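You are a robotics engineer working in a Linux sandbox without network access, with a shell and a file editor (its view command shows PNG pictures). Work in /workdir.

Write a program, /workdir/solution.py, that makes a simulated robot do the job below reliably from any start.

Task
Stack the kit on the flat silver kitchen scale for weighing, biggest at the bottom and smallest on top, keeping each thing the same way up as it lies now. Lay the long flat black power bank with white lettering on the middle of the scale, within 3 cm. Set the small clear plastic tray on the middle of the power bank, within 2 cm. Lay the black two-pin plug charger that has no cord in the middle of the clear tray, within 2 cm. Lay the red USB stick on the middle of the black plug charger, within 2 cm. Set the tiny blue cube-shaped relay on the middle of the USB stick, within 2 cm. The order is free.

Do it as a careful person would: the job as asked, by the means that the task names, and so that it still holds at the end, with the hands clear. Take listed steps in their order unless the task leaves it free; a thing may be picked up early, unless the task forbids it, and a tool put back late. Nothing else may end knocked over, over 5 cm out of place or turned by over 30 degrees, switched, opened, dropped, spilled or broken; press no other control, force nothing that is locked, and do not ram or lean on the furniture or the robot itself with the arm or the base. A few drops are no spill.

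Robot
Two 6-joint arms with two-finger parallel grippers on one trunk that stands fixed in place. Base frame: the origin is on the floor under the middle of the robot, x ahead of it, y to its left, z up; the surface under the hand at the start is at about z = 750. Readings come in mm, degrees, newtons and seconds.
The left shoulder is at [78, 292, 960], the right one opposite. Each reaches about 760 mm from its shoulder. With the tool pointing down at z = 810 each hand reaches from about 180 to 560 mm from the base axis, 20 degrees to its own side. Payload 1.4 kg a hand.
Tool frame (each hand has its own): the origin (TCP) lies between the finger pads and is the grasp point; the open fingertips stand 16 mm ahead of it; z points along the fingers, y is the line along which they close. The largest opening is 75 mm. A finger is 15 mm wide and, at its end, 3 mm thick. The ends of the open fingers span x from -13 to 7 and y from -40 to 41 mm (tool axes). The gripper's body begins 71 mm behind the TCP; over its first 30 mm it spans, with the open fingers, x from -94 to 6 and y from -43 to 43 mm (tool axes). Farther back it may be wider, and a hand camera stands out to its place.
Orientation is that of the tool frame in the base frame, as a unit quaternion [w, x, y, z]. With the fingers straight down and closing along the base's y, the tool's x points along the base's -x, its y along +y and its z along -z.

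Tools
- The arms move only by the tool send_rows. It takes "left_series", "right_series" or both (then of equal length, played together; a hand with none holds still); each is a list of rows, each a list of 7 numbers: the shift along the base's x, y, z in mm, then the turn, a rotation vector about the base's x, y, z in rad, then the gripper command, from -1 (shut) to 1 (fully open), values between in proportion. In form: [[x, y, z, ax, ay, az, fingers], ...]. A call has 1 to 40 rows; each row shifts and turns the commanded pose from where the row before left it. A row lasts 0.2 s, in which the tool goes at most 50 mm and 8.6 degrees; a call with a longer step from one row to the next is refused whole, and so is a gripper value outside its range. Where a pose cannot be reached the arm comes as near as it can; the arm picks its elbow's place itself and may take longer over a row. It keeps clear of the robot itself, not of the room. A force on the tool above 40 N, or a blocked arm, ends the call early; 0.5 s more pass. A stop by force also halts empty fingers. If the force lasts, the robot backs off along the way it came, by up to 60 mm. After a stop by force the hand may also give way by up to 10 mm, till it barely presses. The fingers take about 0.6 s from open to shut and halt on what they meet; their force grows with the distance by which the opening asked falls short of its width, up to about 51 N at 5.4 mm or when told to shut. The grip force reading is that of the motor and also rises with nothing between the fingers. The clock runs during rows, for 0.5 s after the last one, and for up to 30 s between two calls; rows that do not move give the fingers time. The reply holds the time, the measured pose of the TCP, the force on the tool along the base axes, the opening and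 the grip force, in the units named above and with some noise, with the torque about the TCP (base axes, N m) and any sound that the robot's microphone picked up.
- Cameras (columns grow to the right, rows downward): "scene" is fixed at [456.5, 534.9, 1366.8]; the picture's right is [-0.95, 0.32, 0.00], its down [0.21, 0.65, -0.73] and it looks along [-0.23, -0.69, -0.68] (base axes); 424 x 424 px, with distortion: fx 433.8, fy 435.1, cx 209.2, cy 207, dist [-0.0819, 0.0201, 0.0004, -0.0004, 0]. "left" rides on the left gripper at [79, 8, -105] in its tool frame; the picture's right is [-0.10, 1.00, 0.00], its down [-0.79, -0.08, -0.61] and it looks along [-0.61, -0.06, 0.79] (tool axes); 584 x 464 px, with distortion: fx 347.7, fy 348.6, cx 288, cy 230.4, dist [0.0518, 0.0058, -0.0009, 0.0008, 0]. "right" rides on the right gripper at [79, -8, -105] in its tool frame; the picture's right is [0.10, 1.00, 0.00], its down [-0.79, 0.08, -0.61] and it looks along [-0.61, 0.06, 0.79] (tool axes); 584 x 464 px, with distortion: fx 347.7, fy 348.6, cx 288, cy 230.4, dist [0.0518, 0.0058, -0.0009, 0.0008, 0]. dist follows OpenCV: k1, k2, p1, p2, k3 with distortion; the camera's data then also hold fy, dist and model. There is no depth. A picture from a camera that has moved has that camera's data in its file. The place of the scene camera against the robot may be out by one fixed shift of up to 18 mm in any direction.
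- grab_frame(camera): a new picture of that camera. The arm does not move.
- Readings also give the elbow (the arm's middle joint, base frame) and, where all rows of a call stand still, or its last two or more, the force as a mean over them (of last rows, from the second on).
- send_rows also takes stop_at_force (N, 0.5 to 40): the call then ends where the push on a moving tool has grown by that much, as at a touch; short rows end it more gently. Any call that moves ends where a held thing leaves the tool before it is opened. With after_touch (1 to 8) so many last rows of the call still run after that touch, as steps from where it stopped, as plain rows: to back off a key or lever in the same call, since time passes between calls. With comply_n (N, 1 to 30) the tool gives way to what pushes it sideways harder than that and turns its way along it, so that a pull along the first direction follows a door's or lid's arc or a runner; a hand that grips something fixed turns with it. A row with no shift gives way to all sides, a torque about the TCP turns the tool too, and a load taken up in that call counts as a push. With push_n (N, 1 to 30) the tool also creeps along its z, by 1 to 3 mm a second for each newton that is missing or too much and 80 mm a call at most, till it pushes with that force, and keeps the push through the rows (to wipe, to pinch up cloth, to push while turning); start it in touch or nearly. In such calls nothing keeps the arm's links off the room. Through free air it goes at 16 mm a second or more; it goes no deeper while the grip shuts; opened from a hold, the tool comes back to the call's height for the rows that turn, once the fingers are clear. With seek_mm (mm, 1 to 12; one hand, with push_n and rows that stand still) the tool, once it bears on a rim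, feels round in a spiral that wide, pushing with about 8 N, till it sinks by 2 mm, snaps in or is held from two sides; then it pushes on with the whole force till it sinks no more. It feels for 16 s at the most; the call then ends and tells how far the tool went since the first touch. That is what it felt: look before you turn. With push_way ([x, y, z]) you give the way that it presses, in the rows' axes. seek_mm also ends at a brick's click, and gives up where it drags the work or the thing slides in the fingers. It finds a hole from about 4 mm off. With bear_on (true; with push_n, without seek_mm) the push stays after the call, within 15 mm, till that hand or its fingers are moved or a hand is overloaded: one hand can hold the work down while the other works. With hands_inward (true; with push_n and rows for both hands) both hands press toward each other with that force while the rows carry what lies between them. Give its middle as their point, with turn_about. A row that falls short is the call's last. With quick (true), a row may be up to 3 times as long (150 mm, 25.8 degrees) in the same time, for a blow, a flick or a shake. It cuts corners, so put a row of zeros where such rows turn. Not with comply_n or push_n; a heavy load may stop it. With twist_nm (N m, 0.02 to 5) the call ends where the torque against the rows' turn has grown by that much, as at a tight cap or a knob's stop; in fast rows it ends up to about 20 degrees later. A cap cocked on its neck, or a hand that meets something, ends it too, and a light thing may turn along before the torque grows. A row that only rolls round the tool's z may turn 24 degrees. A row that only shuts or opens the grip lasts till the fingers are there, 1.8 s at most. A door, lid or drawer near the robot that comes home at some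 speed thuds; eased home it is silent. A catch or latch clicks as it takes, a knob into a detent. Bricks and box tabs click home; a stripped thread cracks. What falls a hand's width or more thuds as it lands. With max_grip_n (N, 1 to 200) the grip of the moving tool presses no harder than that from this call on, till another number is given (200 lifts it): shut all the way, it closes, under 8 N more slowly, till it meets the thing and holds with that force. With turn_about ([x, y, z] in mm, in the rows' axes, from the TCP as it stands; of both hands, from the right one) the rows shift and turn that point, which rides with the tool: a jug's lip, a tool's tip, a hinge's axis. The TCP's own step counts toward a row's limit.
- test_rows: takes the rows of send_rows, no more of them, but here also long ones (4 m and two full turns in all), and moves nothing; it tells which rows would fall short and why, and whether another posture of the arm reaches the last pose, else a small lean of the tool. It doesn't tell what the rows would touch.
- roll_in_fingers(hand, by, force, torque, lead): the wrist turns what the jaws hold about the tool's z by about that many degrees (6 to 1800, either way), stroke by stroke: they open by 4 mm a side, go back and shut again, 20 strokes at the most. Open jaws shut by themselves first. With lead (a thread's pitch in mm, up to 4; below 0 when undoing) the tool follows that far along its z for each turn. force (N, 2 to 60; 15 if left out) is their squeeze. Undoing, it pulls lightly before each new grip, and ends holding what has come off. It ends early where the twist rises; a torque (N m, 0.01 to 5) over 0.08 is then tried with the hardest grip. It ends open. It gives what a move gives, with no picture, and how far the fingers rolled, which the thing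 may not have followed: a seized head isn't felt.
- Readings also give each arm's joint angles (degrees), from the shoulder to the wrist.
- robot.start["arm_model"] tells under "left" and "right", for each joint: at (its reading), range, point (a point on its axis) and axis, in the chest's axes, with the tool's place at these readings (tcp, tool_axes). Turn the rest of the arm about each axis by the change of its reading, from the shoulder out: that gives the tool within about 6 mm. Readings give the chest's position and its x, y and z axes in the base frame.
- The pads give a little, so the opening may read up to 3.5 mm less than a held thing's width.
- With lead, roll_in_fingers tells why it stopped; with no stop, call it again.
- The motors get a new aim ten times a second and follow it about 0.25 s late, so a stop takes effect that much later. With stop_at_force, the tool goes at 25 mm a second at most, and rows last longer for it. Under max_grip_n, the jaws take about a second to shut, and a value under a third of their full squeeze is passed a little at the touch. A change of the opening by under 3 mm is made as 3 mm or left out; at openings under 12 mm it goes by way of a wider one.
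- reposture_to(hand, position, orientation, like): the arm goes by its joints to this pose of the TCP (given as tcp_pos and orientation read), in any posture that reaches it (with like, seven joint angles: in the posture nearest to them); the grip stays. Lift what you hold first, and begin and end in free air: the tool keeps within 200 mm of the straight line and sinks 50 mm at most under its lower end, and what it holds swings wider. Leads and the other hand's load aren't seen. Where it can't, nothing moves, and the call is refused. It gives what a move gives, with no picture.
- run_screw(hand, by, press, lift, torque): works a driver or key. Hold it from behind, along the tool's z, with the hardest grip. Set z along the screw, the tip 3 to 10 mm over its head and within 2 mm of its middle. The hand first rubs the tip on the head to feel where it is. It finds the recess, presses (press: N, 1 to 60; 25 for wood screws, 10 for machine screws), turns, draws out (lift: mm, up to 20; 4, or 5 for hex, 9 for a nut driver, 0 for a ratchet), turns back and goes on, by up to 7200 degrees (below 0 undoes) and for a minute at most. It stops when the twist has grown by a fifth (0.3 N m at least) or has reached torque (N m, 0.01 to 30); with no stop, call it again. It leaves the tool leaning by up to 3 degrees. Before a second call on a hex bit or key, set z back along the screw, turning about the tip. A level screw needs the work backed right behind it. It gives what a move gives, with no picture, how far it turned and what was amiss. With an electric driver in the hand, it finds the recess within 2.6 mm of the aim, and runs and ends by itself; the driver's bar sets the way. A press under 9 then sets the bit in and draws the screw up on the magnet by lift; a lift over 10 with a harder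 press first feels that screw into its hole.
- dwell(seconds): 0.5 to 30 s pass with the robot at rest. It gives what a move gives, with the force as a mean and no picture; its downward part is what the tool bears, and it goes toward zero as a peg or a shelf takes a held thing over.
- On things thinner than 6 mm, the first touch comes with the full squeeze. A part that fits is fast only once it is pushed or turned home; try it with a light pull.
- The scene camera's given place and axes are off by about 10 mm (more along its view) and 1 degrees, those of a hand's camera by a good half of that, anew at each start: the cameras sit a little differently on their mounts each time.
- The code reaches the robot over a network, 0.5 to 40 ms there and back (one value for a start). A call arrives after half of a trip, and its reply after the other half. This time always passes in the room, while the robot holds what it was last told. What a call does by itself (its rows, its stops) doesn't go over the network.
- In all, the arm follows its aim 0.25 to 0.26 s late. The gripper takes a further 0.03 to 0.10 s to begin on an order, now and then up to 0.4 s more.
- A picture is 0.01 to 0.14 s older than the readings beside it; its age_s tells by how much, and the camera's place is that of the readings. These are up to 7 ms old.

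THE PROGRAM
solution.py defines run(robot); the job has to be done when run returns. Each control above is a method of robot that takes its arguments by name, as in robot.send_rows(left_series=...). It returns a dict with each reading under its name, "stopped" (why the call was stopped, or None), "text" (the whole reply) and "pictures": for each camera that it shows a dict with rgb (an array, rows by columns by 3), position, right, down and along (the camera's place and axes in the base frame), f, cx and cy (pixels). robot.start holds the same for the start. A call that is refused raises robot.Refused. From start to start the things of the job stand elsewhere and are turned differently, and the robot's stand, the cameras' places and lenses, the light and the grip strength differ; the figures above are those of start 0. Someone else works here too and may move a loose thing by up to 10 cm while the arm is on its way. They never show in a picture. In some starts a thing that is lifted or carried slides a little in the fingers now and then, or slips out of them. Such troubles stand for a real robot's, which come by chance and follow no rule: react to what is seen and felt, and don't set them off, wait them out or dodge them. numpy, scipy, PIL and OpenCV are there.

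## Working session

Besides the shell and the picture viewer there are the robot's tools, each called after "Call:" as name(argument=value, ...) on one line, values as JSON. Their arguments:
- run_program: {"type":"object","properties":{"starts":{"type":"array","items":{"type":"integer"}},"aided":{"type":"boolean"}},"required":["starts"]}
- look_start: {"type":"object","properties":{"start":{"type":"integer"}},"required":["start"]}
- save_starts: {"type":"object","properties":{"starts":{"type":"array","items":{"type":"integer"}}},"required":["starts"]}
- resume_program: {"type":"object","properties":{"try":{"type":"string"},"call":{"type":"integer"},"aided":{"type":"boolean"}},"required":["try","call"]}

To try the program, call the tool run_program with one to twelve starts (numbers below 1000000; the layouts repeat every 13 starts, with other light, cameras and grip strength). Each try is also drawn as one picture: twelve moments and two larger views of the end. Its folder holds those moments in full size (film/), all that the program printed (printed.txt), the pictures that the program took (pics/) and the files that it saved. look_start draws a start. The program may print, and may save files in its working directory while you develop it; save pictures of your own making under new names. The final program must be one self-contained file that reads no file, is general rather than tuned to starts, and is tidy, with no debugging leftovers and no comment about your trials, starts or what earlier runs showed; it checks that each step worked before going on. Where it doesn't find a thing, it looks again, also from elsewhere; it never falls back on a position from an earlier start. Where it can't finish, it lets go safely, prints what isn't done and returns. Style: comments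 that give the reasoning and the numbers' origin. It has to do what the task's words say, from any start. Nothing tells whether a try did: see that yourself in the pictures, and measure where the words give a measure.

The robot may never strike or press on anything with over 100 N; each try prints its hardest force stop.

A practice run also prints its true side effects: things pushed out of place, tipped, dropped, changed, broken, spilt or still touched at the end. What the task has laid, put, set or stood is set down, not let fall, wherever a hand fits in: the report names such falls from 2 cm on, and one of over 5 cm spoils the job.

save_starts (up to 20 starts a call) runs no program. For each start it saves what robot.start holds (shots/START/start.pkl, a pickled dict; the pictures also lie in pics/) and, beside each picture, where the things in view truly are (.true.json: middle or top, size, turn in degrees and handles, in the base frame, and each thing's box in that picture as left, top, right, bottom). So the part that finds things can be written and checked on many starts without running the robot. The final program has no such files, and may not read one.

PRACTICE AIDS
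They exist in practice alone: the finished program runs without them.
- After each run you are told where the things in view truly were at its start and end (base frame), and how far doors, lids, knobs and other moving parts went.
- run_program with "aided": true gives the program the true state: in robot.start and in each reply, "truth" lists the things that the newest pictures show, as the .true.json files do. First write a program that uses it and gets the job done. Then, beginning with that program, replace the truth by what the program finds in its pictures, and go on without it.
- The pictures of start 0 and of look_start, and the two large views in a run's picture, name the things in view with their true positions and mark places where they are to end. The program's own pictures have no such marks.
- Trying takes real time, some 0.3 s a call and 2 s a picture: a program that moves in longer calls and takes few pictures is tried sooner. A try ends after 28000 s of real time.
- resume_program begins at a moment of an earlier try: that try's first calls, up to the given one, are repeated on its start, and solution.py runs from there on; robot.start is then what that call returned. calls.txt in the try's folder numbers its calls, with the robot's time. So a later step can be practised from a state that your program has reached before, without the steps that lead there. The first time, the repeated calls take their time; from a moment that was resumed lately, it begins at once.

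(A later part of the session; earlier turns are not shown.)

```bash
cd /workdir && cat src/45_find.py src/50_arm.py
```

```text
# ---------------------------------------------------------------- searching the pictures
# A guess is a row (x, y, yaw). Points on the desk are complex numbers x + iy here, so that a
# product turns them.

WORK_AREA = ((250, -620), (750, 560))
DESK_SPOTS = np.arange(230, 750, 5)[:, None] + 1j * np.arange(-620, 560, 5)


def spots_of(guesses, points):
    """Points given in a thing's plane, for each guess."""
    turn = np.exp(1j * np.radians(guesses[:, 2:]))
    return (guesses[:, :1] + 1j * guesses[:, 1:2] + turn * np.asarray(points)).astype(np.complex64)


def pixels_of(view, camera, spots, height):
    points = np.stack([spots.real, spots.imag, DESK + height + 0 * spots.real], -1).astype(np.float32)
    return view.pixels(apply(inverse(camera).astype(np.float32), points))


def best_guesses(score, guesses, steps, keep=150):
    """Beam search: three times halve the steps round the best guesses. score(guesses, step) rates them."""
    around = np.mgrid[-1:2, -1:2, -1:2].reshape(3, -1).T
    for level in range(4):
        if level:
            steps = steps / 2
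            guesses = (guesses[:, None] + around * steps).reshape(-1, 3)
        scores = np.concatenate([score(guesses[i:i + 20000], steps[0]) for i in range(0, len(guesses), 20000)])
        order = np.argsort(-scores)[:20000]
        order = order[np.sort(np.unique(np.round(guesses[order] / steps / 2), axis=0, return_index=True)[1])[:keep]]
        guesses = guesses[order]
    return guesses, scores[order]


def body_scores(view, camera, thing, floor, guesses, step=0.0):
    """How much (0 to 1) the picture looks like the thing's body at each guess; nan if it isn't in view.
    floor is the height over the desk of what it lies on."""
    half, count = thing.high[:2], 2 if step > 3.9 else 5
    sides = np.repeat([1, 1j, -1, -1j], count)
    rim = sides * (1 + 1j * np.tile(np.linspace(-1, 1, 2 * count + 1)[1::2] * 0.85, 4))
    rim = rim.real * half[0] + 1j * rim.imag * half[1]
    pixel = np.linalg.norm(camera[:3, 3] - (*guesses[0, :2], DESK)) / view.picture["f"]
    gap = max(0.8 * step, np.clip(2.3 * pixel, 2.5, half[1] * 0.6))
    inner, outer = spots_of(guesses, rim - gap * sides), spots_of(guesses, rim + 1.5 * gap * sides)
    # The outline runs along the foot of the sides that face the camera and along the top of the others.
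    facing = ((complex(*camera[:2, 3]) - inner) * np.conj(outer - inner)).real > 0
    height = floor + np.where(facing, thing.low[2] + 0.4 * thing.shape[-1], thing.high[2] - 0.4 * thing.shape[-1])
    # Near the desk's front edge, what lies beyond the side toward the robot may be the dark floor.
    brink = (outer.real < 380) & ((inner - outer).real > 0.8 * np.abs(inner - outer))
    inner, outer = pixels_of(view, camera, inner, height), pixels_of(view, camera, outer, height)
    core = pixels_of(view, camera, spots_of(guesses, 0.55 * rim), floor + (thing.low[2] + thing.high[2]) / 2)
    seen = view.shows(inner) & view.shows(outer)
    change = sample(view.tones, inner) - sample(view.tones, outer)
    if floor:
        # Beside it is glossy steel or black plastic, so any change of colour may be its edge.
        ends = np.tanh(np.linalg.norm(change * (1, 3, 3), axis=-1) / (0.12 if thing.clear else 0.4))
        scores = ends * (0.5 if thing.clear else view.likeness(thing, inner, None, 1.7) * view.likeness(thing, core, None, 1.7))
    else:
        way = np.divide(thing.tone, np.square(thing.tone_spread))
        ends = np.clip(change @ way / (0.7 * way @ thing.tone), 0, 1)
        scores = (view.likeness(thing, inner, outer) * (0.4 + 0.6 * view.likeness(thing, core, outer, 1.5))
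                  * (0.3 + 0.7 * sample(view.wood, outer)))
        brink &= sample(view.wood, outer) < 0.3
        ends[brink], scores[brink] = 0.8, 0.5 * view.likeness(thing, inner[brink], None, 1.5)
    # The colour has to end on all four sides; that tells the USB stick from a red handle, for one.
    weakest = np.where(seen, ends, 0.5).reshape(-1, 4, count).mean(2).min(1)
    return np.where(seen.mean(1) > 0.55, np.where(seen, scores, 0.15).mean(1) * (0.5 + 0.5 * weakest), np.nan)


def outside_by(spots, T, size):
    """How far the spots lie outside the footprint of a box at the pose T."""
    own = (spots - complex(*T[:2, 3])) * np.exp(-1j * math.radians(yaw_of(T)))
    return np.hypot(np.maximum(np.abs(own.real) - size[0] / 2, 0), np.maximum(np.abs(own.imag) - size[1] / 2, 0))


def covered(world, spots, support, but, margin):
    """Which spots of a support lie under a known thing, or within the margin of one."""
    taken = np.zeros(spots.shape, bool)
    for thing in world.known:
        if thing.parent is support and thing is not but:
            taken |= outside_by(spots, *world.bounds(thing)) <= margin
    return taken


@dataclass
class Find:
    score: float        # by colour: the mean over the pictures that show the place
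    pose: np.ndarray
    support: Thing      # None for the desk
    views: list         # up to three pictures that show it, the best first


def search(world, thing, support, views, area=WORK_AREA):
    """The thing's likeliest places on the support by all these pictures: up to four finds, the best first."""
    length, width, _ = thing.size
    step = np.clip(width / 5, 4, 12 if support is None else 5)
    turns = math.ceil(math.pi * length / 2.6 / step)       # so that the ends move little more than a step
    places = np.mgrid[area[0][0]:area[1][0]:step, area[0][1]:area[1][1]:step].reshape(2, -1).T
    places = places[~covered(world, places @ (1, 1j), support, thing, width / 4)]
    floor = 0.0
    if support:
        floor = world.frame(support)[2, 3] + support.deck - DESK
        places = places[outside_by(places @ (1, 1j), *world.bounds(support)) < 4]
    cameras, found = [world.camera(view) for view in views], []
    for view, camera in zip(views, cameras) if len(places) else ():
        pixels = pixels_of(view, camera, places @ (1, 1j), floor + (thing.low[2] + thing.high[2]) / 2)
        seen = view.shows(pixels)
        if seen.any():
            # Only the places whose colour is most like the thing's are worth trying at every yaw.
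            likely = places[seen][np.argsort(-view.likeness(thing, pixels[seen], None, 5))[:3000]]
            guesses = np.c_[np.repeat(likely, turns, 0), np.tile(np.arange(turns) * 180 / turns, len(likely))]
            found.append(best_guesses(lambda g, s: np.nan_to_num(body_scores(view, camera, thing, floor, g, s)),
                                      guesses, np.array([step, step, 180 / turns]))[0])
    if not found:
        return []
    guesses, finds, apart = np.concatenate(found), [], width / 4 if support else width
    scores = np.array([body_scores(view, camera, thing, floor, guesses) for view, camera in zip(views, cameras)])
    for best in np.argsort(-np.nansum(scores - 0.12, axis=0))[:600]:
        (x, y, yaw), own = guesses[best], scores[:, best]
        if len(finds) < 4 and np.isfinite(own).any() and all(math.dist((x, y), f.pose[:2, 3]) > apart for f in finds):
            nearness = np.nan_to_num(own / [math.dist(c[:2, 3], (x, y)) + c[2, 3] - DESK for c in cameras])
            showing = [views[i] for i in np.argsort(-nearness)[:3] if nearness[i] >= 0.2 * nearness.max()]
            finds.append(Find(np.nanmean(own), level_pose(x, y, DESK + floor, yaw), support, showing))
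    return finds


def find_tall_box(world, views):
    """The pose of the clear box. It shows only as a thin dark line with wood on both sides, where its
    floor meets the inside of its walls."""
    grid = np.mgrid[250:700, 150:700]
    spots = grid[0] + 1j * grid[1]
    lines = np.zeros((2, *spots.shape), np.float32)     # those that cross x, and those that cross y
    for view in views:
        pixels = pixels_of(view, world.camera(view), spots, 3.0)
        light, wood = sample(view.tones[..., 0], pixels), np.minimum(2 * sample(view.wood * view.open, pixels), 1)
        for axis in (0, 1):
            smooth = cv2.GaussianBlur(light, (0, 0), sigmaX=(4, 0.5)[axis], sigmaY=(0.5, 4)[axis])
            dark = np.maximum(np.minimum(np.roll(smooth, 5, axis), np.roll(smooth, -5, axis)) - smooth, 0)
            lines[axis] += cv2.GaussianBlur(np.tanh(dark / 0.1) * np.roll(wood, 12, axis) * np.roll(wood, -12, axis), (0, 0), 2)
    x, y = TALL_BOX[0] / 2 - 4, TALL_BOX[1] / 2 - 6

    def score(guesses, _):
        ends = ((-x - (y - 8) * 1j, -x - 20j), (8 - x - y * 1j, x - 8 - y * 1j))
        at = [spots_of(guesses, np.linspace(*end, 20)) - spots[0, 0] for end in ends]
        front, side = (sample(line, np.stack([a.imag, a.real], -1)).mean(1) for line, a in zip(lines, at))
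        return side * (front + 0.5 * side) * (1 - 0.01 * guesses[:, 2] ** 2)

    guesses, _ = best_guesses(score, np.mgrid[330:570:3., 335:635:3, -6:7:2].reshape(3, -1).T, np.array([3, 3, 2.0]))
    return level_pose(*guesses[0, :2], DESK, guesses[0, 2])


def cluttered_spots(world, views):
    """The spots that are not bare desk, by the pictures' vote; what lies under the kit counts as bare."""
    spots = DESK_SPOTS.ravel()
    points = np.c_[spots.real, spots.imag, np.full(len(spots), DESK)]
    votes, voters = np.zeros(len(spots)), np.zeros(len(spots))
    for view in views:
        back = inverse(world.camera(view))
        pixels = view.pixels(apply(back, points))
        seen = view.shows(pixels)
        for thing in world.known:
            seen &= ~behind(apply(back, points), back @ world.frame(thing), thing)
        votes += seen * (sample(view.wood, pixels) > 0.55)
        voters += seen
    taken = (votes <= 0.6 * voters) & ~covered(world, spots, None, world.things[0], 8)
    # Single spots are glints or the shadows of the kit.
    taken = cv2.morphologyEx(taken.reshape(DESK_SPOTS.shape).astype(np.uint8), cv2.MORPH_OPEN, np.ones((3, 3)))
    return spots[taken.ravel() > 0]


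# ---------------------------------------------------------------- moving an arm

FULL_OPEN = 75.0
# How far friction leaves each joint behind its command, degrees (measured).
FRICTION = np.array([0.18, 0.66, 0.34, 0.22, 0.30, 0.27])
# In a pose's error, one degree weighs as much as 0.8 mm.
ERROR_WEIGHTS = np.array([0.8, 0.8, 0.8, 1, 1, 1])


class Arm:
    """Drives one arm by its read joint angles and makes up for the friction in them."""

    def __init__(self, robot, hand):
        self.robot, self.hand = robot, hand
        self.reply = robot.start
        self.opening = FULL_OPEN
        self.command = read_pose(self.reply, hand)
        self.droop = np.zeros(6)    # what each joint needs on top of its friction, learnt on the way

    @property
    def joints(self):
        return joints_for(self.hand, read_pose(self.reply, self.hand))

    @property
    def width(self):
        return self.reply[self.hand + "_grip_width"]

    def _send(self, commands, still, **options):
        """Send joint commands as rows, then some rows at rest."""
        grip, rows, reached = 2 * self.opening / FULL_OPEN - 1, [], [self.command]
        for joints in commands:
            step = difference(reached[-1], link_poses(self.hand, joints)[-1])
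            parts = 1 + int(max(np.linalg.norm(step[:3]) / 8, np.linalg.norm(step[3:]) / 48))     # a row's limits
            # The robot keeps a tenth of a mm of each shift; rounding here keeps that from adding up.
            step = np.r_[(step[:3] / parts).round(2), (step[3:] / parts).round(1)]
            for _ in range(parts):
                reached.append(nudged(reached[-1], step))
                rows.append([*step[3:], *np.radians(step[:3]), grip])
        rows = np.array(rows + [[0] * 6 + [grip]] * still, float).tolist()
        for first in range(0, len(rows), 40):
            try:
                self.reply = self.robot.send_rows(**{self.hand + "_series": rows[first:first + 40]}, **options)
            except self.robot.Refused as refusal:
                raise Trouble(f"the {self.hand} arm refused a move: {refusal}") from refusal
            self.command = reached[min(first + 40, len(reached) - 1)]
            why = self.reply["stopped"] or ("out of reach" in self.reply["text"] and "out of reach")
            if why:
                self.command = read_pose(self.reply, self.hand)
                raise Trouble(f"the {self.hand} arm stopped: {why}")

    def _lead_through(self, wanted, boldness=1.0):
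        """Command each joint ahead of where it is wanted, by its friction on the side to which it goes."""
        commands, way = [], np.zeros(6)
        for before, joints in zip(wanted, wanted[1:]):
            way = np.clip(way + (joints - before) / 0.15, -1, 1)
            commands.append(joints + self.droop + boldness * FRICTION * way)
        self._send(commands, 1)
        # The limit keeps a blocked arm from pressing with more than some 10 N.
        self.droop = np.clip(self.droop + 0.5 * boldness * (wanted[-1] - self.joints), -1, 1)

    def follow(self, path, speed):
        """Go through these joint angles, easing in and out, at no more than speed mm a row."""
        path = np.array([self.joints, *path])
        poses = [link_poses(self.hand, q)[-1] for q in path]
        # Near a straight elbow the wrist truly swings out, unseen by the readings, if this measure of
        # the stretch changes by more than 2 a row (measured with the hand's camera).
        stretches = np.abs(np.diff(1000 / np.maximum(path[:, 2] - 13.8, 10)))
        # One degree of turn counts as 5 mm, so that 35 mm a row stay under the 8.6 degrees allowed.
        legs = [max(np.linalg.norm((B - A)[:3, 3]), 5 * np.linalg.norm(turn_between(A, B)), stretch * speed / 1.3, 1e-3)
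                for A, B, stretch in zip(poses, poses[1:], stretches)]
        along = np.r_[0, np.cumsum(legs)]
        count = max(2, math.ceil(along[-1] / speed) + 2)
        pace = np.minimum(np.minimum(np.arange(count) + 1, count - np.arange(count)) / 3, 1)
        stations = np.r_[0, np.cumsum(pace)] / pace.sum() * along[-1]
        wanted = np.array([np.interp(stations, along, path[:, j]) for j in range(6)]).T
        self._lead_through(wanted)
        # Friction alone leaves it within 10 mm and 1 degree.
        miss = difference(read_pose(self.reply, self.hand), poses[-1])
        if np.linalg.norm(miss[3:]) > 25 or np.linalg.norm(miss[:3]) > 4:
            self.droop = np.zeros(6)
            self._lead_through(wanted[:-9:-1])
            raise Trouble(f"the {self.hand} arm met something on its way")

    def settle(self, goal, tolerance, tries=8):
        """Inch the joints toward the goal till the tool is within the tolerance. Returns the error that is left."""
        wanted = link_poses(self.hand, goal)[-1]
        slopes = np.array([difference(wanted, link_poses(self.hand, goal + step)[-1]) * ERROR_WEIGHTS
                           for step in np.eye(6)]).T
        boldness, before = 1.0, np.zeros(6)
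        for left in range(tries, -1, -1):
            miss = difference(read_pose(self.reply, self.hand), wanted) * ERROR_WEIGHTS
            if np.linalg.norm(miss) < tolerance or not left:
                return np.linalg.norm(miss)
            # An overshoot shows that the friction is less than thought.
            boldness *= 0.6 if miss @ before < -0.3 * before @ before else min(1.15, 1 / boldness)
            before = miss
            # Damping leaves out the joint moves that cancel each other; each one adds its own scatter.
            step = slopes.T @ np.linalg.solve(slopes @ slopes.T + np.eye(6), miss)
            self._lead_through(np.linspace(self.joints, self.joints + 0.8 * step, 3), boldness)

    def set_opening(self, opening, force=200):
        self.opening = float(np.clip(opening, 0, FULL_OPEN))
        self._send([], 3, max_grip_n=force)
```

```bash
cd /workdir && cat src/60_plan.py; cat dev/logwrap.py
```

```text
# ---------------------------------------------------------------- choosing grips and ways

LOOK_HEIGHT = 75.0    # over a grip; from there the hand's camera sees the whole thing and its neighbours
LIFT = 22.0           # of a load over the desk: twice what the arm may sink on its way


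@dataclass(eq=False)
class Grip:
    pose: np.ndarray    # of the tool in the thing's frame
    axis: int           # the thing's axis along which the fingers close
    opening: float      # on the way down
    lean: float
    lifts: bool         # else it is only good for dragging the thing over the desk
    cost: float


@functools.lru_cache
def grips(thing):
    """Ways to take a thing, the best first. A tilt keeps the pads flat on its sides, a lean doesn't.
    A long, light thing can also be taken off its middle."""
    found = []
    for yaw, tilt, lean, off in itertools.product(
            thing.grip_yaws, range(-24, 43, 6), (0, 5, -5, 12, -12, 18, -18, 24, -24), (0, *thing.off_middle)):
        axis, lifts = 0 if yaw % 180 else 1, abs(lean) <= thing.most_lean
        # The tips of leaning fingers stand at different heights, and the upper one must still get a hold.
        low_tip, spare = (thing.tip_height, 14) if lifts else (max(thing.tip_height - 3, 0), 12)
        high_tip = low_tip + (thing.size[axis] + spare / 2 + 3.5) * abs(math.sin(math.radians(lean)))
        opening, turn = min(thing.size[axis] + spare, FULL_OPEN), hand_turn(yaw, tilt, lean)
        tips = apply(turn, [(x, y * (opening / 2 + 2), 16) for x in (7.5, -5) for y in (1, -1)])[:, 2]
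        pad, spheres = apply(turn, (1, 0, 10)), hand_spheres(round(opening))
        T = shifted(turn, (off - pad[0], -pad[1], low_tip - tips.min()))
        bulk = spheres[spheres[:, 2] < -30]
        if high_tip < thing.size[2] - 2.5 and (apply(T, bulk[:, :3])[:, 2] - bulk[:, 3]).min() > 5:
            cost = (tilt - 2) ** 2 / 25 + 2.5 * abs(lean) + 1.2 * abs(off) + 3 * (thing.size[axis] > min(thing.size[:2]))
            found.append(Grip(T, axis, opening, lean, lifts, cost))
    return sorted(found, key=lambda grip: grip.cost)


@functools.lru_cache
def hand_spheres(opening):
    """The gripper as spheres (x, y, z, radius) in tool axes, from the robot's description and pictures."""
    def chain(corners, radius=0):
        return [(*p, radius) for a, b in zip(corners, corners[1:])
                for p in np.linspace(a, b, int(math.dist(a, b) / max(6, radius)) + 2)]

    spheres = chain([(-44, 0, -90), (-44, 0, -200)], 32) + [(84, 0, -110, 32)]      # motor, camera
    for z in (-52, -90):
        spheres += chain([(10, 45, z), (-100, 45, z), (-100, -45, z), (10, -45, z), (10, 45, z)])
    edges = [(10.3, 22.5, -54), (9.6, 6.7, -14), (8.4, 2.6, 15), (7.5, 0, 16), (-5, 0, 16), (-5, 2.6, 15),
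             (-60, 15, -35), (-100, 23, -52), (-60, 0, -50), (-5, 0, 16)]
    for side in (1, -1):
        spheres += chain((np.array(edges) + (0, opening / 2, 0)) * (1, side, 1))
    return np.array(spheres)


def lift_needed(spheres, boxes, beside, above):
    """By how much the spheres have to rise to pass over each box that they come this close beside."""
    spots, lowest, need = spheres[:, :2] @ (1, 1j), spheres[:, 2] - spheres[:, 3], 0.0
    for T, size in boxes:
        near = outside_by(spots, T, size) <= spheres[:, 3] + beside
        if near.any():
            need = max(need, T[2, 3] + size[2] + above - lowest[near].min())
    return need


@dataclass
class Move:
    thing: Thing
    hand: str
    grip: Grip
    target: np.ndarray
    support: Thing      # None for the desk
    cost: float
    drags: bool = False


class Planner:
    def __init__(self, world):
        self.world = world
        self.tall_box = None
        self.clutter = None     # spots that are not bare desk
        self.failed = collections.Counter()     # how often a hand has had trouble with a grip

    def boxes(self, but=(), brush=0):
        """What is in the way, as poses and sizes, less so many mm by which it may be brushed."""
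        found = [self.world.bounds(thing) for thing in self.world.known if thing not in but and thing.parent not in HANDS]
        found += [(pose((0, 0, DESK)), size) for size in TRUNK]
        if self.tall_box is not None:
            found.append((self.tall_box, np.add(TALL_BOX, (6, 6, 0))))      # it is found to about 3 mm
        return [(T, np.subtract(size, (2 * brush, 2 * brush, 0))) for T, size in found]

    def is_bare(self, T, size):
        """Whether the better part of this footprint is free of clutter. There is a spot every 25 mm2."""
        return 25 * np.sum(outside_by(self.clutter, T, size) <= 0) < 0.5 * size[0] * size[1]

    def spheres(self, hand, T, opening):
        """The hand and the wrist at the tool pose T, in the room."""
        own = hand_spheres(round(opening))
        pitch_joint, lean_joint = link_poses(hand, joints_for(hand, T))[3:5]
        wrist = [(*pitch_joint[:3, 3], 50)] + [(*apply(lean_joint, (x, 0, 0)), 32) for x in (-35, -60, -85)]
        return np.vstack([np.c_[apply(T, own[:, :3]), own[:, 3]], wrist])

    def has_room(self, hand, T):
        """Whether the hand can be wide open at this tool pose."""
        return lift_needed(self.spheres(hand, T, FULL_OPEN), self.boxes(), 22, 14) <= 0

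    def effort(self, hand, T, opening, boxes):
        """How awkward it is to work at this tool pose; infinite where the arm can't or would bump. The hand
        comes and goes along its fingers when it is empty, and straight up or down with a load."""
        cost, poses = 0.0, (backed_off(T, LOOK_HEIGHT), raised(T, LIFT), T)
        for joints in (self.world.joints_to_read(hand, T) for T in poses):
            room = np.minimum(joints - JOINT_LOW, JOINT_HIGH - joints)
            if room.min() < 0:
                return math.inf
            # A stretched arm is hard to set to the millimetre.
            cost += 0.2 * np.maximum(0, 12 - room).sum() + 0.25 * max(0, 55 - joints[2])
        spheres = np.vstack([self.spheres(hand, T, opening) for T in poses])
        for margin, penalty in ((3, math.inf), (6, 40), (10, 16), (16, 4)):
            if lift_needed(spheres, boxes, margin, 0.3 * margin) > 0:
                return cost + penalty
        return cost

    def takes(self, hand, thing, source, boxes, to_lift=True):
        """The best grips with which this hand can take the thing from the source, each with its cost."""
        found = []
        for grip in (grip for grip in grips(thing) if grip.lifts or not to_lift):
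            if found and grip.cost > found[0][0] + 40:
                break
            cost = grip.cost + 10 * self.failed[hand, grip] + self.effort(hand, source @ grip.pose, grip.opening, boxes)
            if cost < math.inf:
                found = sorted(found + [(cost, grip)], key=lambda take: take[0])
        return found

    def best_move(self, hand, thing, takes, targets, support, limit=math.inf):
        """The cheapest move under the limit, with one of these takes and to one of these targets, or None."""
        best, boxes = None, self.boxes([thing, *([support, *rests_on(support)] if support else [])])
        for (taking, grip), target in itertools.product(takes, targets):
            # An awkward grip may tip the thing a little, which matters on the stack but not on the desk.
            cost = taking + (0.5 * grip.cost + 1.25 * abs(grip.lean) if support else 0)
            if cost < limit:
                cost += self.effort(hand, target @ grip.pose, grip.opening, boxes)
            if cost < limit:
                limit, best = cost, Move(thing, hand, grip, target, support, cost)
        return best

    def seats(self, thing, support):
        """The poses in which the thing lies on the middle of its support, lengthwise. With pins or a
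        plug, the middle is taken between that of the body and that of the whole, where it also balances."""
        deck = self.world.frame(support) @ support.along(1 / 3) @ pose((0, 0, support.deck))
        crosswise = support is self.world.things[0] or thing is self.world.things[-1]
        return [deck @ pose(turn=(0, 0, yaw)) @ thing.along(-1 / 3) for yaw in range(0, 360, 90 if crosswise else 180)]

    def taken_spots(self, thing):
        return np.concatenate([self.clutter, *[DESK_SPOTS[outside_by(DESK_SPOTS, *box) <= 0] for box in self.boxes([thing])]])

    def free_places(self, thing, near=(400, 0)):
        """Poses on the bare desk with room for the fingers round the thing, the nearest to a point first.
        Both arms reach best near (400, 0)."""
        length, width = thing.size[0] + 2 * thing.prong_length, thing.size[1]
        taken = self.taken_spots(thing)
        places = [level_pose(x, y, DESK, yaw) for x in range(330, 600, 20) for y in range(-240, 260, 20)
                  for yaw in (0, 45, 90, 135)]
        places.sort(key=lambda T: math.dist(T[:2, 3], near))
        return (T for T in places if outside_by(taken, T, (length, width)).min() > 28)

    def toward_seat(self, thing, support, brush=0):
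        """The best move to the seat, or to a place from which the thing can go there; None if there is none."""
        source, seats = self.world.frame(thing), self.seats(thing, support)
        start, elsewhere = self.boxes([thing, *rests_on(thing)], brush), self.boxes([thing])
        takes = {hand: self.takes(hand, thing, source, start) for hand in HANDS}
        best, limit = None, math.inf
        for hand in HANDS:
            best = self.best_move(hand, thing, takes[hand], seats, support, limit) or best
            limit = best.cost if best else limit
        # Setting it down on the way is worth as much as a tilt of 25 degrees.
        least = 20 + min([cost for hand in HANDS for cost, _ in takes[hand]], default=math.inf)
        for place in itertools.islice(self.free_places(thing), 24):
            for first, second in itertools.product(HANDS, HANDS[::-1]):
                if limit > least + 3 and takes[first]:
                    again = [(grip.cost + self.effort(second, place @ grip.pose, grip.opening, elsewhere), grip)
                             for grip in grips(thing) if grip.cost < min(limit - least, 13)]
                    onward = self.best_move(second, thing, again, seats, support, limit - least)
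                    move = onward and self.best_move(first, thing, takes[first], [place, place @ pose(turn=(0, 0, 180))],
                                                     None, limit - 20 - onward.cost)
                    if move:
                        best, limit = move, move.cost + onward.cost + 20
        return best

    def aside(self, thing):
        """A move that takes the thing to a free place on the desk, or None."""
        source, start = self.world.frame(thing), self.boxes([thing, *rests_on(thing)])
        takes = {hand: self.takes(hand, thing, source, start) for hand in HANDS}
        places = (T for T in self.free_places(thing) if math.dist(T[:2, 3], source[:2, 3]) > 60)
        for place, hand in itertools.product(itertools.islice(places, 24), HANDS):
            move = takes[hand] and self.best_move(hand, thing, takes[hand], [place, place @ pose(turn=(0, 0, 180))],
                                                  None, takes[hand][0][0] + 20)
            if move and move.cost < min(take[0][0] for take in takes.values() if take) + 20:
                return move
        return None

    def drag(self, thing, brush=0):
        """A move that slides the thing out of a tight or far place to where it can be lifted, or None."""
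        source, boxes, taken = self.world.frame(thing), self.boxes([thing], brush), self.taken_spots(thing)
        takes = {hand: self.takes(hand, thing, source, boxes, to_lift=False) for hand in HANDS}
        moves = []
        for way in 70 * np.exp(1j * np.radians(range(0, 360, 30))) if thing.parent is None else ():
            path = [shifted(source, (part * way.real, part * way.imag, 0)) for part in (0.3, 0.65, 1)]
            if min(outside_by(taken, T, thing.size).min() for T in path) > 12:
                onward = [cost for hand in HANDS if takes[hand] for cost, _ in self.takes(hand, thing, path[-1], boxes)]
                for hand in HANDS if onward else ():
                    for cost, grip in takes[hand][:4]:
                        cost += min(onward) + np.mean([self.effort(hand, T @ grip.pose, grip.opening, boxes) for T in path])
                        moves.append(Move(thing, hand, grip, path[-1], None, cost, drags=True))
        return min((move for move in moves if move.cost < math.inf), key=lambda move: move.cost, default=None)

    def next_move(self, thing, support):
        """What brings the thing nearer to its seat, if anything does: first clearing the seat, then making
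        room for the fingers."""
        world = self.world
        on_seat = [other for other in world.known if other is not thing and support in rests_on(other)]
        move = self.aside(max(on_seat, key=lambda other: len(rests_on(other)))) if on_seat else self.toward_seat(thing, support)
        if not move and not on_seat:
            for other in world.known[1:]:
                if other is not thing and other.parent is None and any(
                        self.takes(hand, thing, world.frame(thing), self.boxes([thing, other])) for hand in HANDS):
                    move = move or self.aside(other)
            for brush in (0, 3, 6, 9):
                move = move or (brush and self.toward_seat(thing, support, brush)) or self.drag(thing, brush)
        return move

    def place_for_load(self, hand, thing):
        """The nearest pose on the bare desk in which the hand can set down what it holds."""
        held, boxes = inverse(self.world.frame(thing)) @ self.world.tool(hand), self.boxes()
        for place in self.free_places(thing, self.world.frame(thing)[:2, 3]):
            for target in (place, place @ pose(turn=(0, 0, 180))):
                if self.effort(hand, target @ held, self.world.arms[hand].width + 11, boxes) < 20:
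                    return target
        raise Trouble(f"there is no free place for the {thing.name}")

    def viewpoints(self, spot, height):
        """Hands and tool poses, that high over the desk, whose cameras see the spot from several sides."""
        for hand in sorted(HANDS, key=lambda hand: math.dist(ARM_FOOT[hand][:2], spot)):
            outward = math.degrees(math.atan2(*np.subtract(spot, ARM_FOOT[hand][:2])[::-1]))
            for yaw in (0, 60, -60):
                for tilt in (0, 12, 24, -12):
                    # What lies 20 degrees ahead of the fingers' direction is clear of them in the picture.
                    ahead = (height + 105) * math.tan(math.radians(20 + tilt)) - 79 - 1.8 * tilt
                    T = shifted(hand_turn(outward + yaw, tilt), apply(level_pose(*spot, DESK + height, outward + yaw), (-ahead, 0, 0)))
                    if within_range(self.world.joints_to_read(hand, T), 0) and math.hypot(*T[:2, 3]) > 260 and self.has_room(hand, T):
                        yield hand, T
                        break

    def leg(self, hand, start, goal):
        """Tool poses along a direct way to the goal that rises over whatever stands in between, or None.
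        A load is carried low and never over the tall box, so that it doesn't fall far if it slips."""
        world, boxes = self.world, self.boxes()
        load = [apply(inverse(world.tool(hand)) @ world.frame(thing), thing.body[::5]) for thing in world.known if thing.parent == hand]
        ends = np.array([joints_for(hand, start), joints_for(hand, goal)])
        length = math.dist(start[:2, 3], goal[:2, 3])
        parts = np.linspace(0, 1, 3 + int(length / 20 + np.abs(ends[1] - ends[0]).max() / 10))
        ways = []
        # The hand turns in the stretch from first to last. It goes straight, or in the joints' own arc.
        for first, last, straight in ((0, 1, True), (0, 0.5, True), (0.5, 1, True), (0.3, 0.7, True), (0, 1, False)):
            poses, lifts = [], []
            for part in parts:
                T = link_poses(hand, ends[0] + (ends[1] - ends[0]) * np.clip((part - first) / (last - first), 0, 1))[-1]
                if straight:
                    T[:3, 3] = start[:3, 3] + part * (goal - start)[:3, 3]
                if load:
                    T[2, 3] = max(start[2, 3] - 0.7 * part * length, goal[2, 3] - 0.7 * (1 - part) * length)
                spheres = np.vstack([self.spheres(hand, T, world.arms[hand].width),
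                                     *[np.c_[apply(T, points), np.full(len(points), 3)] for points in load]])
                # The hand may start and end close beside something; the margin grows with the distance.
                beside = min(22, 0.4 * length * part - 8, 0.4 * length * (1 - part) + 2)
                lifts.append(max(lift_needed(spheres, boxes, beside, 14),
                                 DESK + (LIFT if load else 65) - (spheres[:, 2] - spheres[:, 3]).min()))
                poses.append(T)
            heights = np.array([T[2, 3] for T in poses]) + lifts
            # Rise a step early and come down a step late, on slopes of 2 in 1 at the most.
            apart = np.maximum(np.abs(parts[:, None] - parts) - parts[1], 0) * length
            heights = np.maximum(heights, (np.where(np.array(lifts) > 0, heights, 0) - 2 * apart).max(1))
            poses = [raised(T, z - T[2, 3]) for T, z in zip(poses, heights)]
            poses += [raised(poses[-1], part * (goal[2, 3] + lifts[-1] - heights[-1])) for part in (0.25, 0.5, 0.75, 1)]
            if lifts[-1] < 25 and not (load and max(lifts) > 110) and all(within_range(world.joints_to_read(hand, T), 3) for T in poses):
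                ways.append((heights.mean() + 5 * (first + 1 - last) + 8 * (not straight), poses))
        return min(ways, key=lambda way: way[0])[1] if ways else None

    def route(self, hand, goal):
        """Joint angles along a free way to the goal: direct, or by a point nearer the robot or higher up."""
        start = self.world.tool(hand)
        poses = self.leg(hand, start, goal)
        for rise, back, side, end in itertools.product((0, 70, 140), (70, 140, 0), (0, 90), (goal, start)):
            via = shifted(end, (-back, -math.copysign(side, end[1, 3]), rise))
            if poses is None and within_range(self.world.joints_to_read(hand, via), 0) and self.has_room(hand, via):
                first = self.leg(hand, start, via)
                second = first and self.leg(hand, first[-1], goal)
                poses = second and first + second
        if poses is None:
            raise Trouble(f"the {hand} arm has no free way")
        return [self.world.joints_to_read(hand, T) for T in poses]




# ---- development only
import pickle as _pickle, time as _time, traceback as _tb, copy as _copy
_run = run; _NOTES = []; _TRUTH = {}
_TN = {'kitchen scale': ('kitchen scale', 90), 'power bank': ('power bank', 90), 'clear tray': ('small clear tray', 0), 'plug charger': ('plug charger', 0), 'USB stick': ('usb stick', 0), 'relay': ('relay', 0)}
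class _Log:
    def __init__(s, r):
        s._r = r; s.start = r.start; s.Refused = r.Refused; s.log = [('start', {}, r.start)]
    def __getattr__(s, n):
        def f(**k):
            o = getattr(s._r, n)(**k)
            c = dict(o)
            for t in o.get('truth') or []: _TRUTH[t['name']] = {**t, 'call': len(s.log)}
            if 'truth' in c: c['truth'] = [t for t in c['truth'] if 'size' in t]
            if n == 'grab_frame':
                c['pictures'] = {a: {**p, 'rgb': cv2.imencode('.png', p['rgb'])[1]} for a, p in o['pictures'].items()}
            s.log.append((n, k, c)); return o
        return f
def _note(kind, **k): _NOTES.append(dict(kind=kind, call=len(_LOG.log) - 1, **k))
def _wrap(cls, name, after):
    old = getattr(cls, name)
    def new(self, *a, **k):
        n0 = len(_LOG.log)
        try: r = old(self, *a, **k)
        except Trouble as e: _note('trouble', where=name, text=str(e)); raise
        after(self, r, len(_LOG.log) - n0, *a, **k); return r
    setattr(cls, name, new)
def _snap(W):
    return dict(state=W.state.copy(), cov=W.cov.astype(np.float32), things=[(t.parent.name if isinstance(t.parent, Thing) else t.parent, t.anchor, t.prong_votes) for t in W.things],
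                frames={t.name: W.frame(t) for t in W.known}, tools={h: W.tool(h) for h in HANDS})
_fit0 = World.fit
def _fit(W, view, things=None):
    before = _snap(W); r = _fit0(W, view, things)
    _note('fit', cam=view.camera, report={t.name: v for t, v in r.items()}, before=before, after=_snap(W), camera=W.camera(view), truth={n: _TRUTH.get(v[0]) for n, v in _TN.items()}); return r
World.fit = _fit
_wrap(Arm, 'settle', lambda s, r, n, goal, tol, **k: _note('settle', hand=s.hand, left=r, n=n, tol=tol, miss=difference(link_poses(s.hand, goal)[-1], link_poses(s.hand, s.joints)[-1]), force=s.reply[s.hand + '_force']))
_wrap(Arm, 'set_opening', lambda s, r, n, *a, **k: _note('open', hand=s.hand, asked=a[0], width=s.width, force=s.reply[s.hand + '_finger_force']))
_wrap(World, 'adopt', lambda s, r, n, thing, finds, least: _note('adopt', thing=thing.name, ok=r, at=r and s.frame(thing)[:2, 3], on=r and thing.parent and thing.parent.name))
_wrap(World, '_try_find', lambda s, r, n, thing, f: _note('try', thing=thing.name, score=f.score, share=r, at=f.pose[:3, 3], n=len(f.views)))
_wrap(World, 'allow_for_move', lambda s, r, n, view, thing, spread: r and _note('moved', thing=thing.name))
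def _planned(s, r, n, *a):
    if r is None: return
    R = r.grip.pose
    _note('plan', thing=r.thing.name, hand=r.hand, tilt=round(math.degrees(math.atan2(-R[2, 0], -R[2, 2]))), lean=r.grip.lean, target=r.target, on=r.support and r.support.name, box=s.tall_box)
_wrap(Planner, 'next_move', _planned)
for _n in ('pick', 'place', 'seek'): _wrap(Job, _n, lambda s, r, n, *a, _n=_n: _note(_n, result=r))
def run(robot):
    global _LOG
    _LOG = L = _Log(robot); t = _time.process_time()
    try: _run(L)
    except Exception: print(_tb.format_exc()[-600:])
    finally:
        _note('end', cpu=_time.process_time() - t)
        _NOTES[-1]['frames'] = _NOTES and [n for n in _NOTES if n['kind'] == 'fit'][-1]['after']['frames']
        _pickle.dump(L.log, open('log.pkl', 'wb'))
        _pickle.dump(_NOTES, open('notes.pkl', 'wb'))
```

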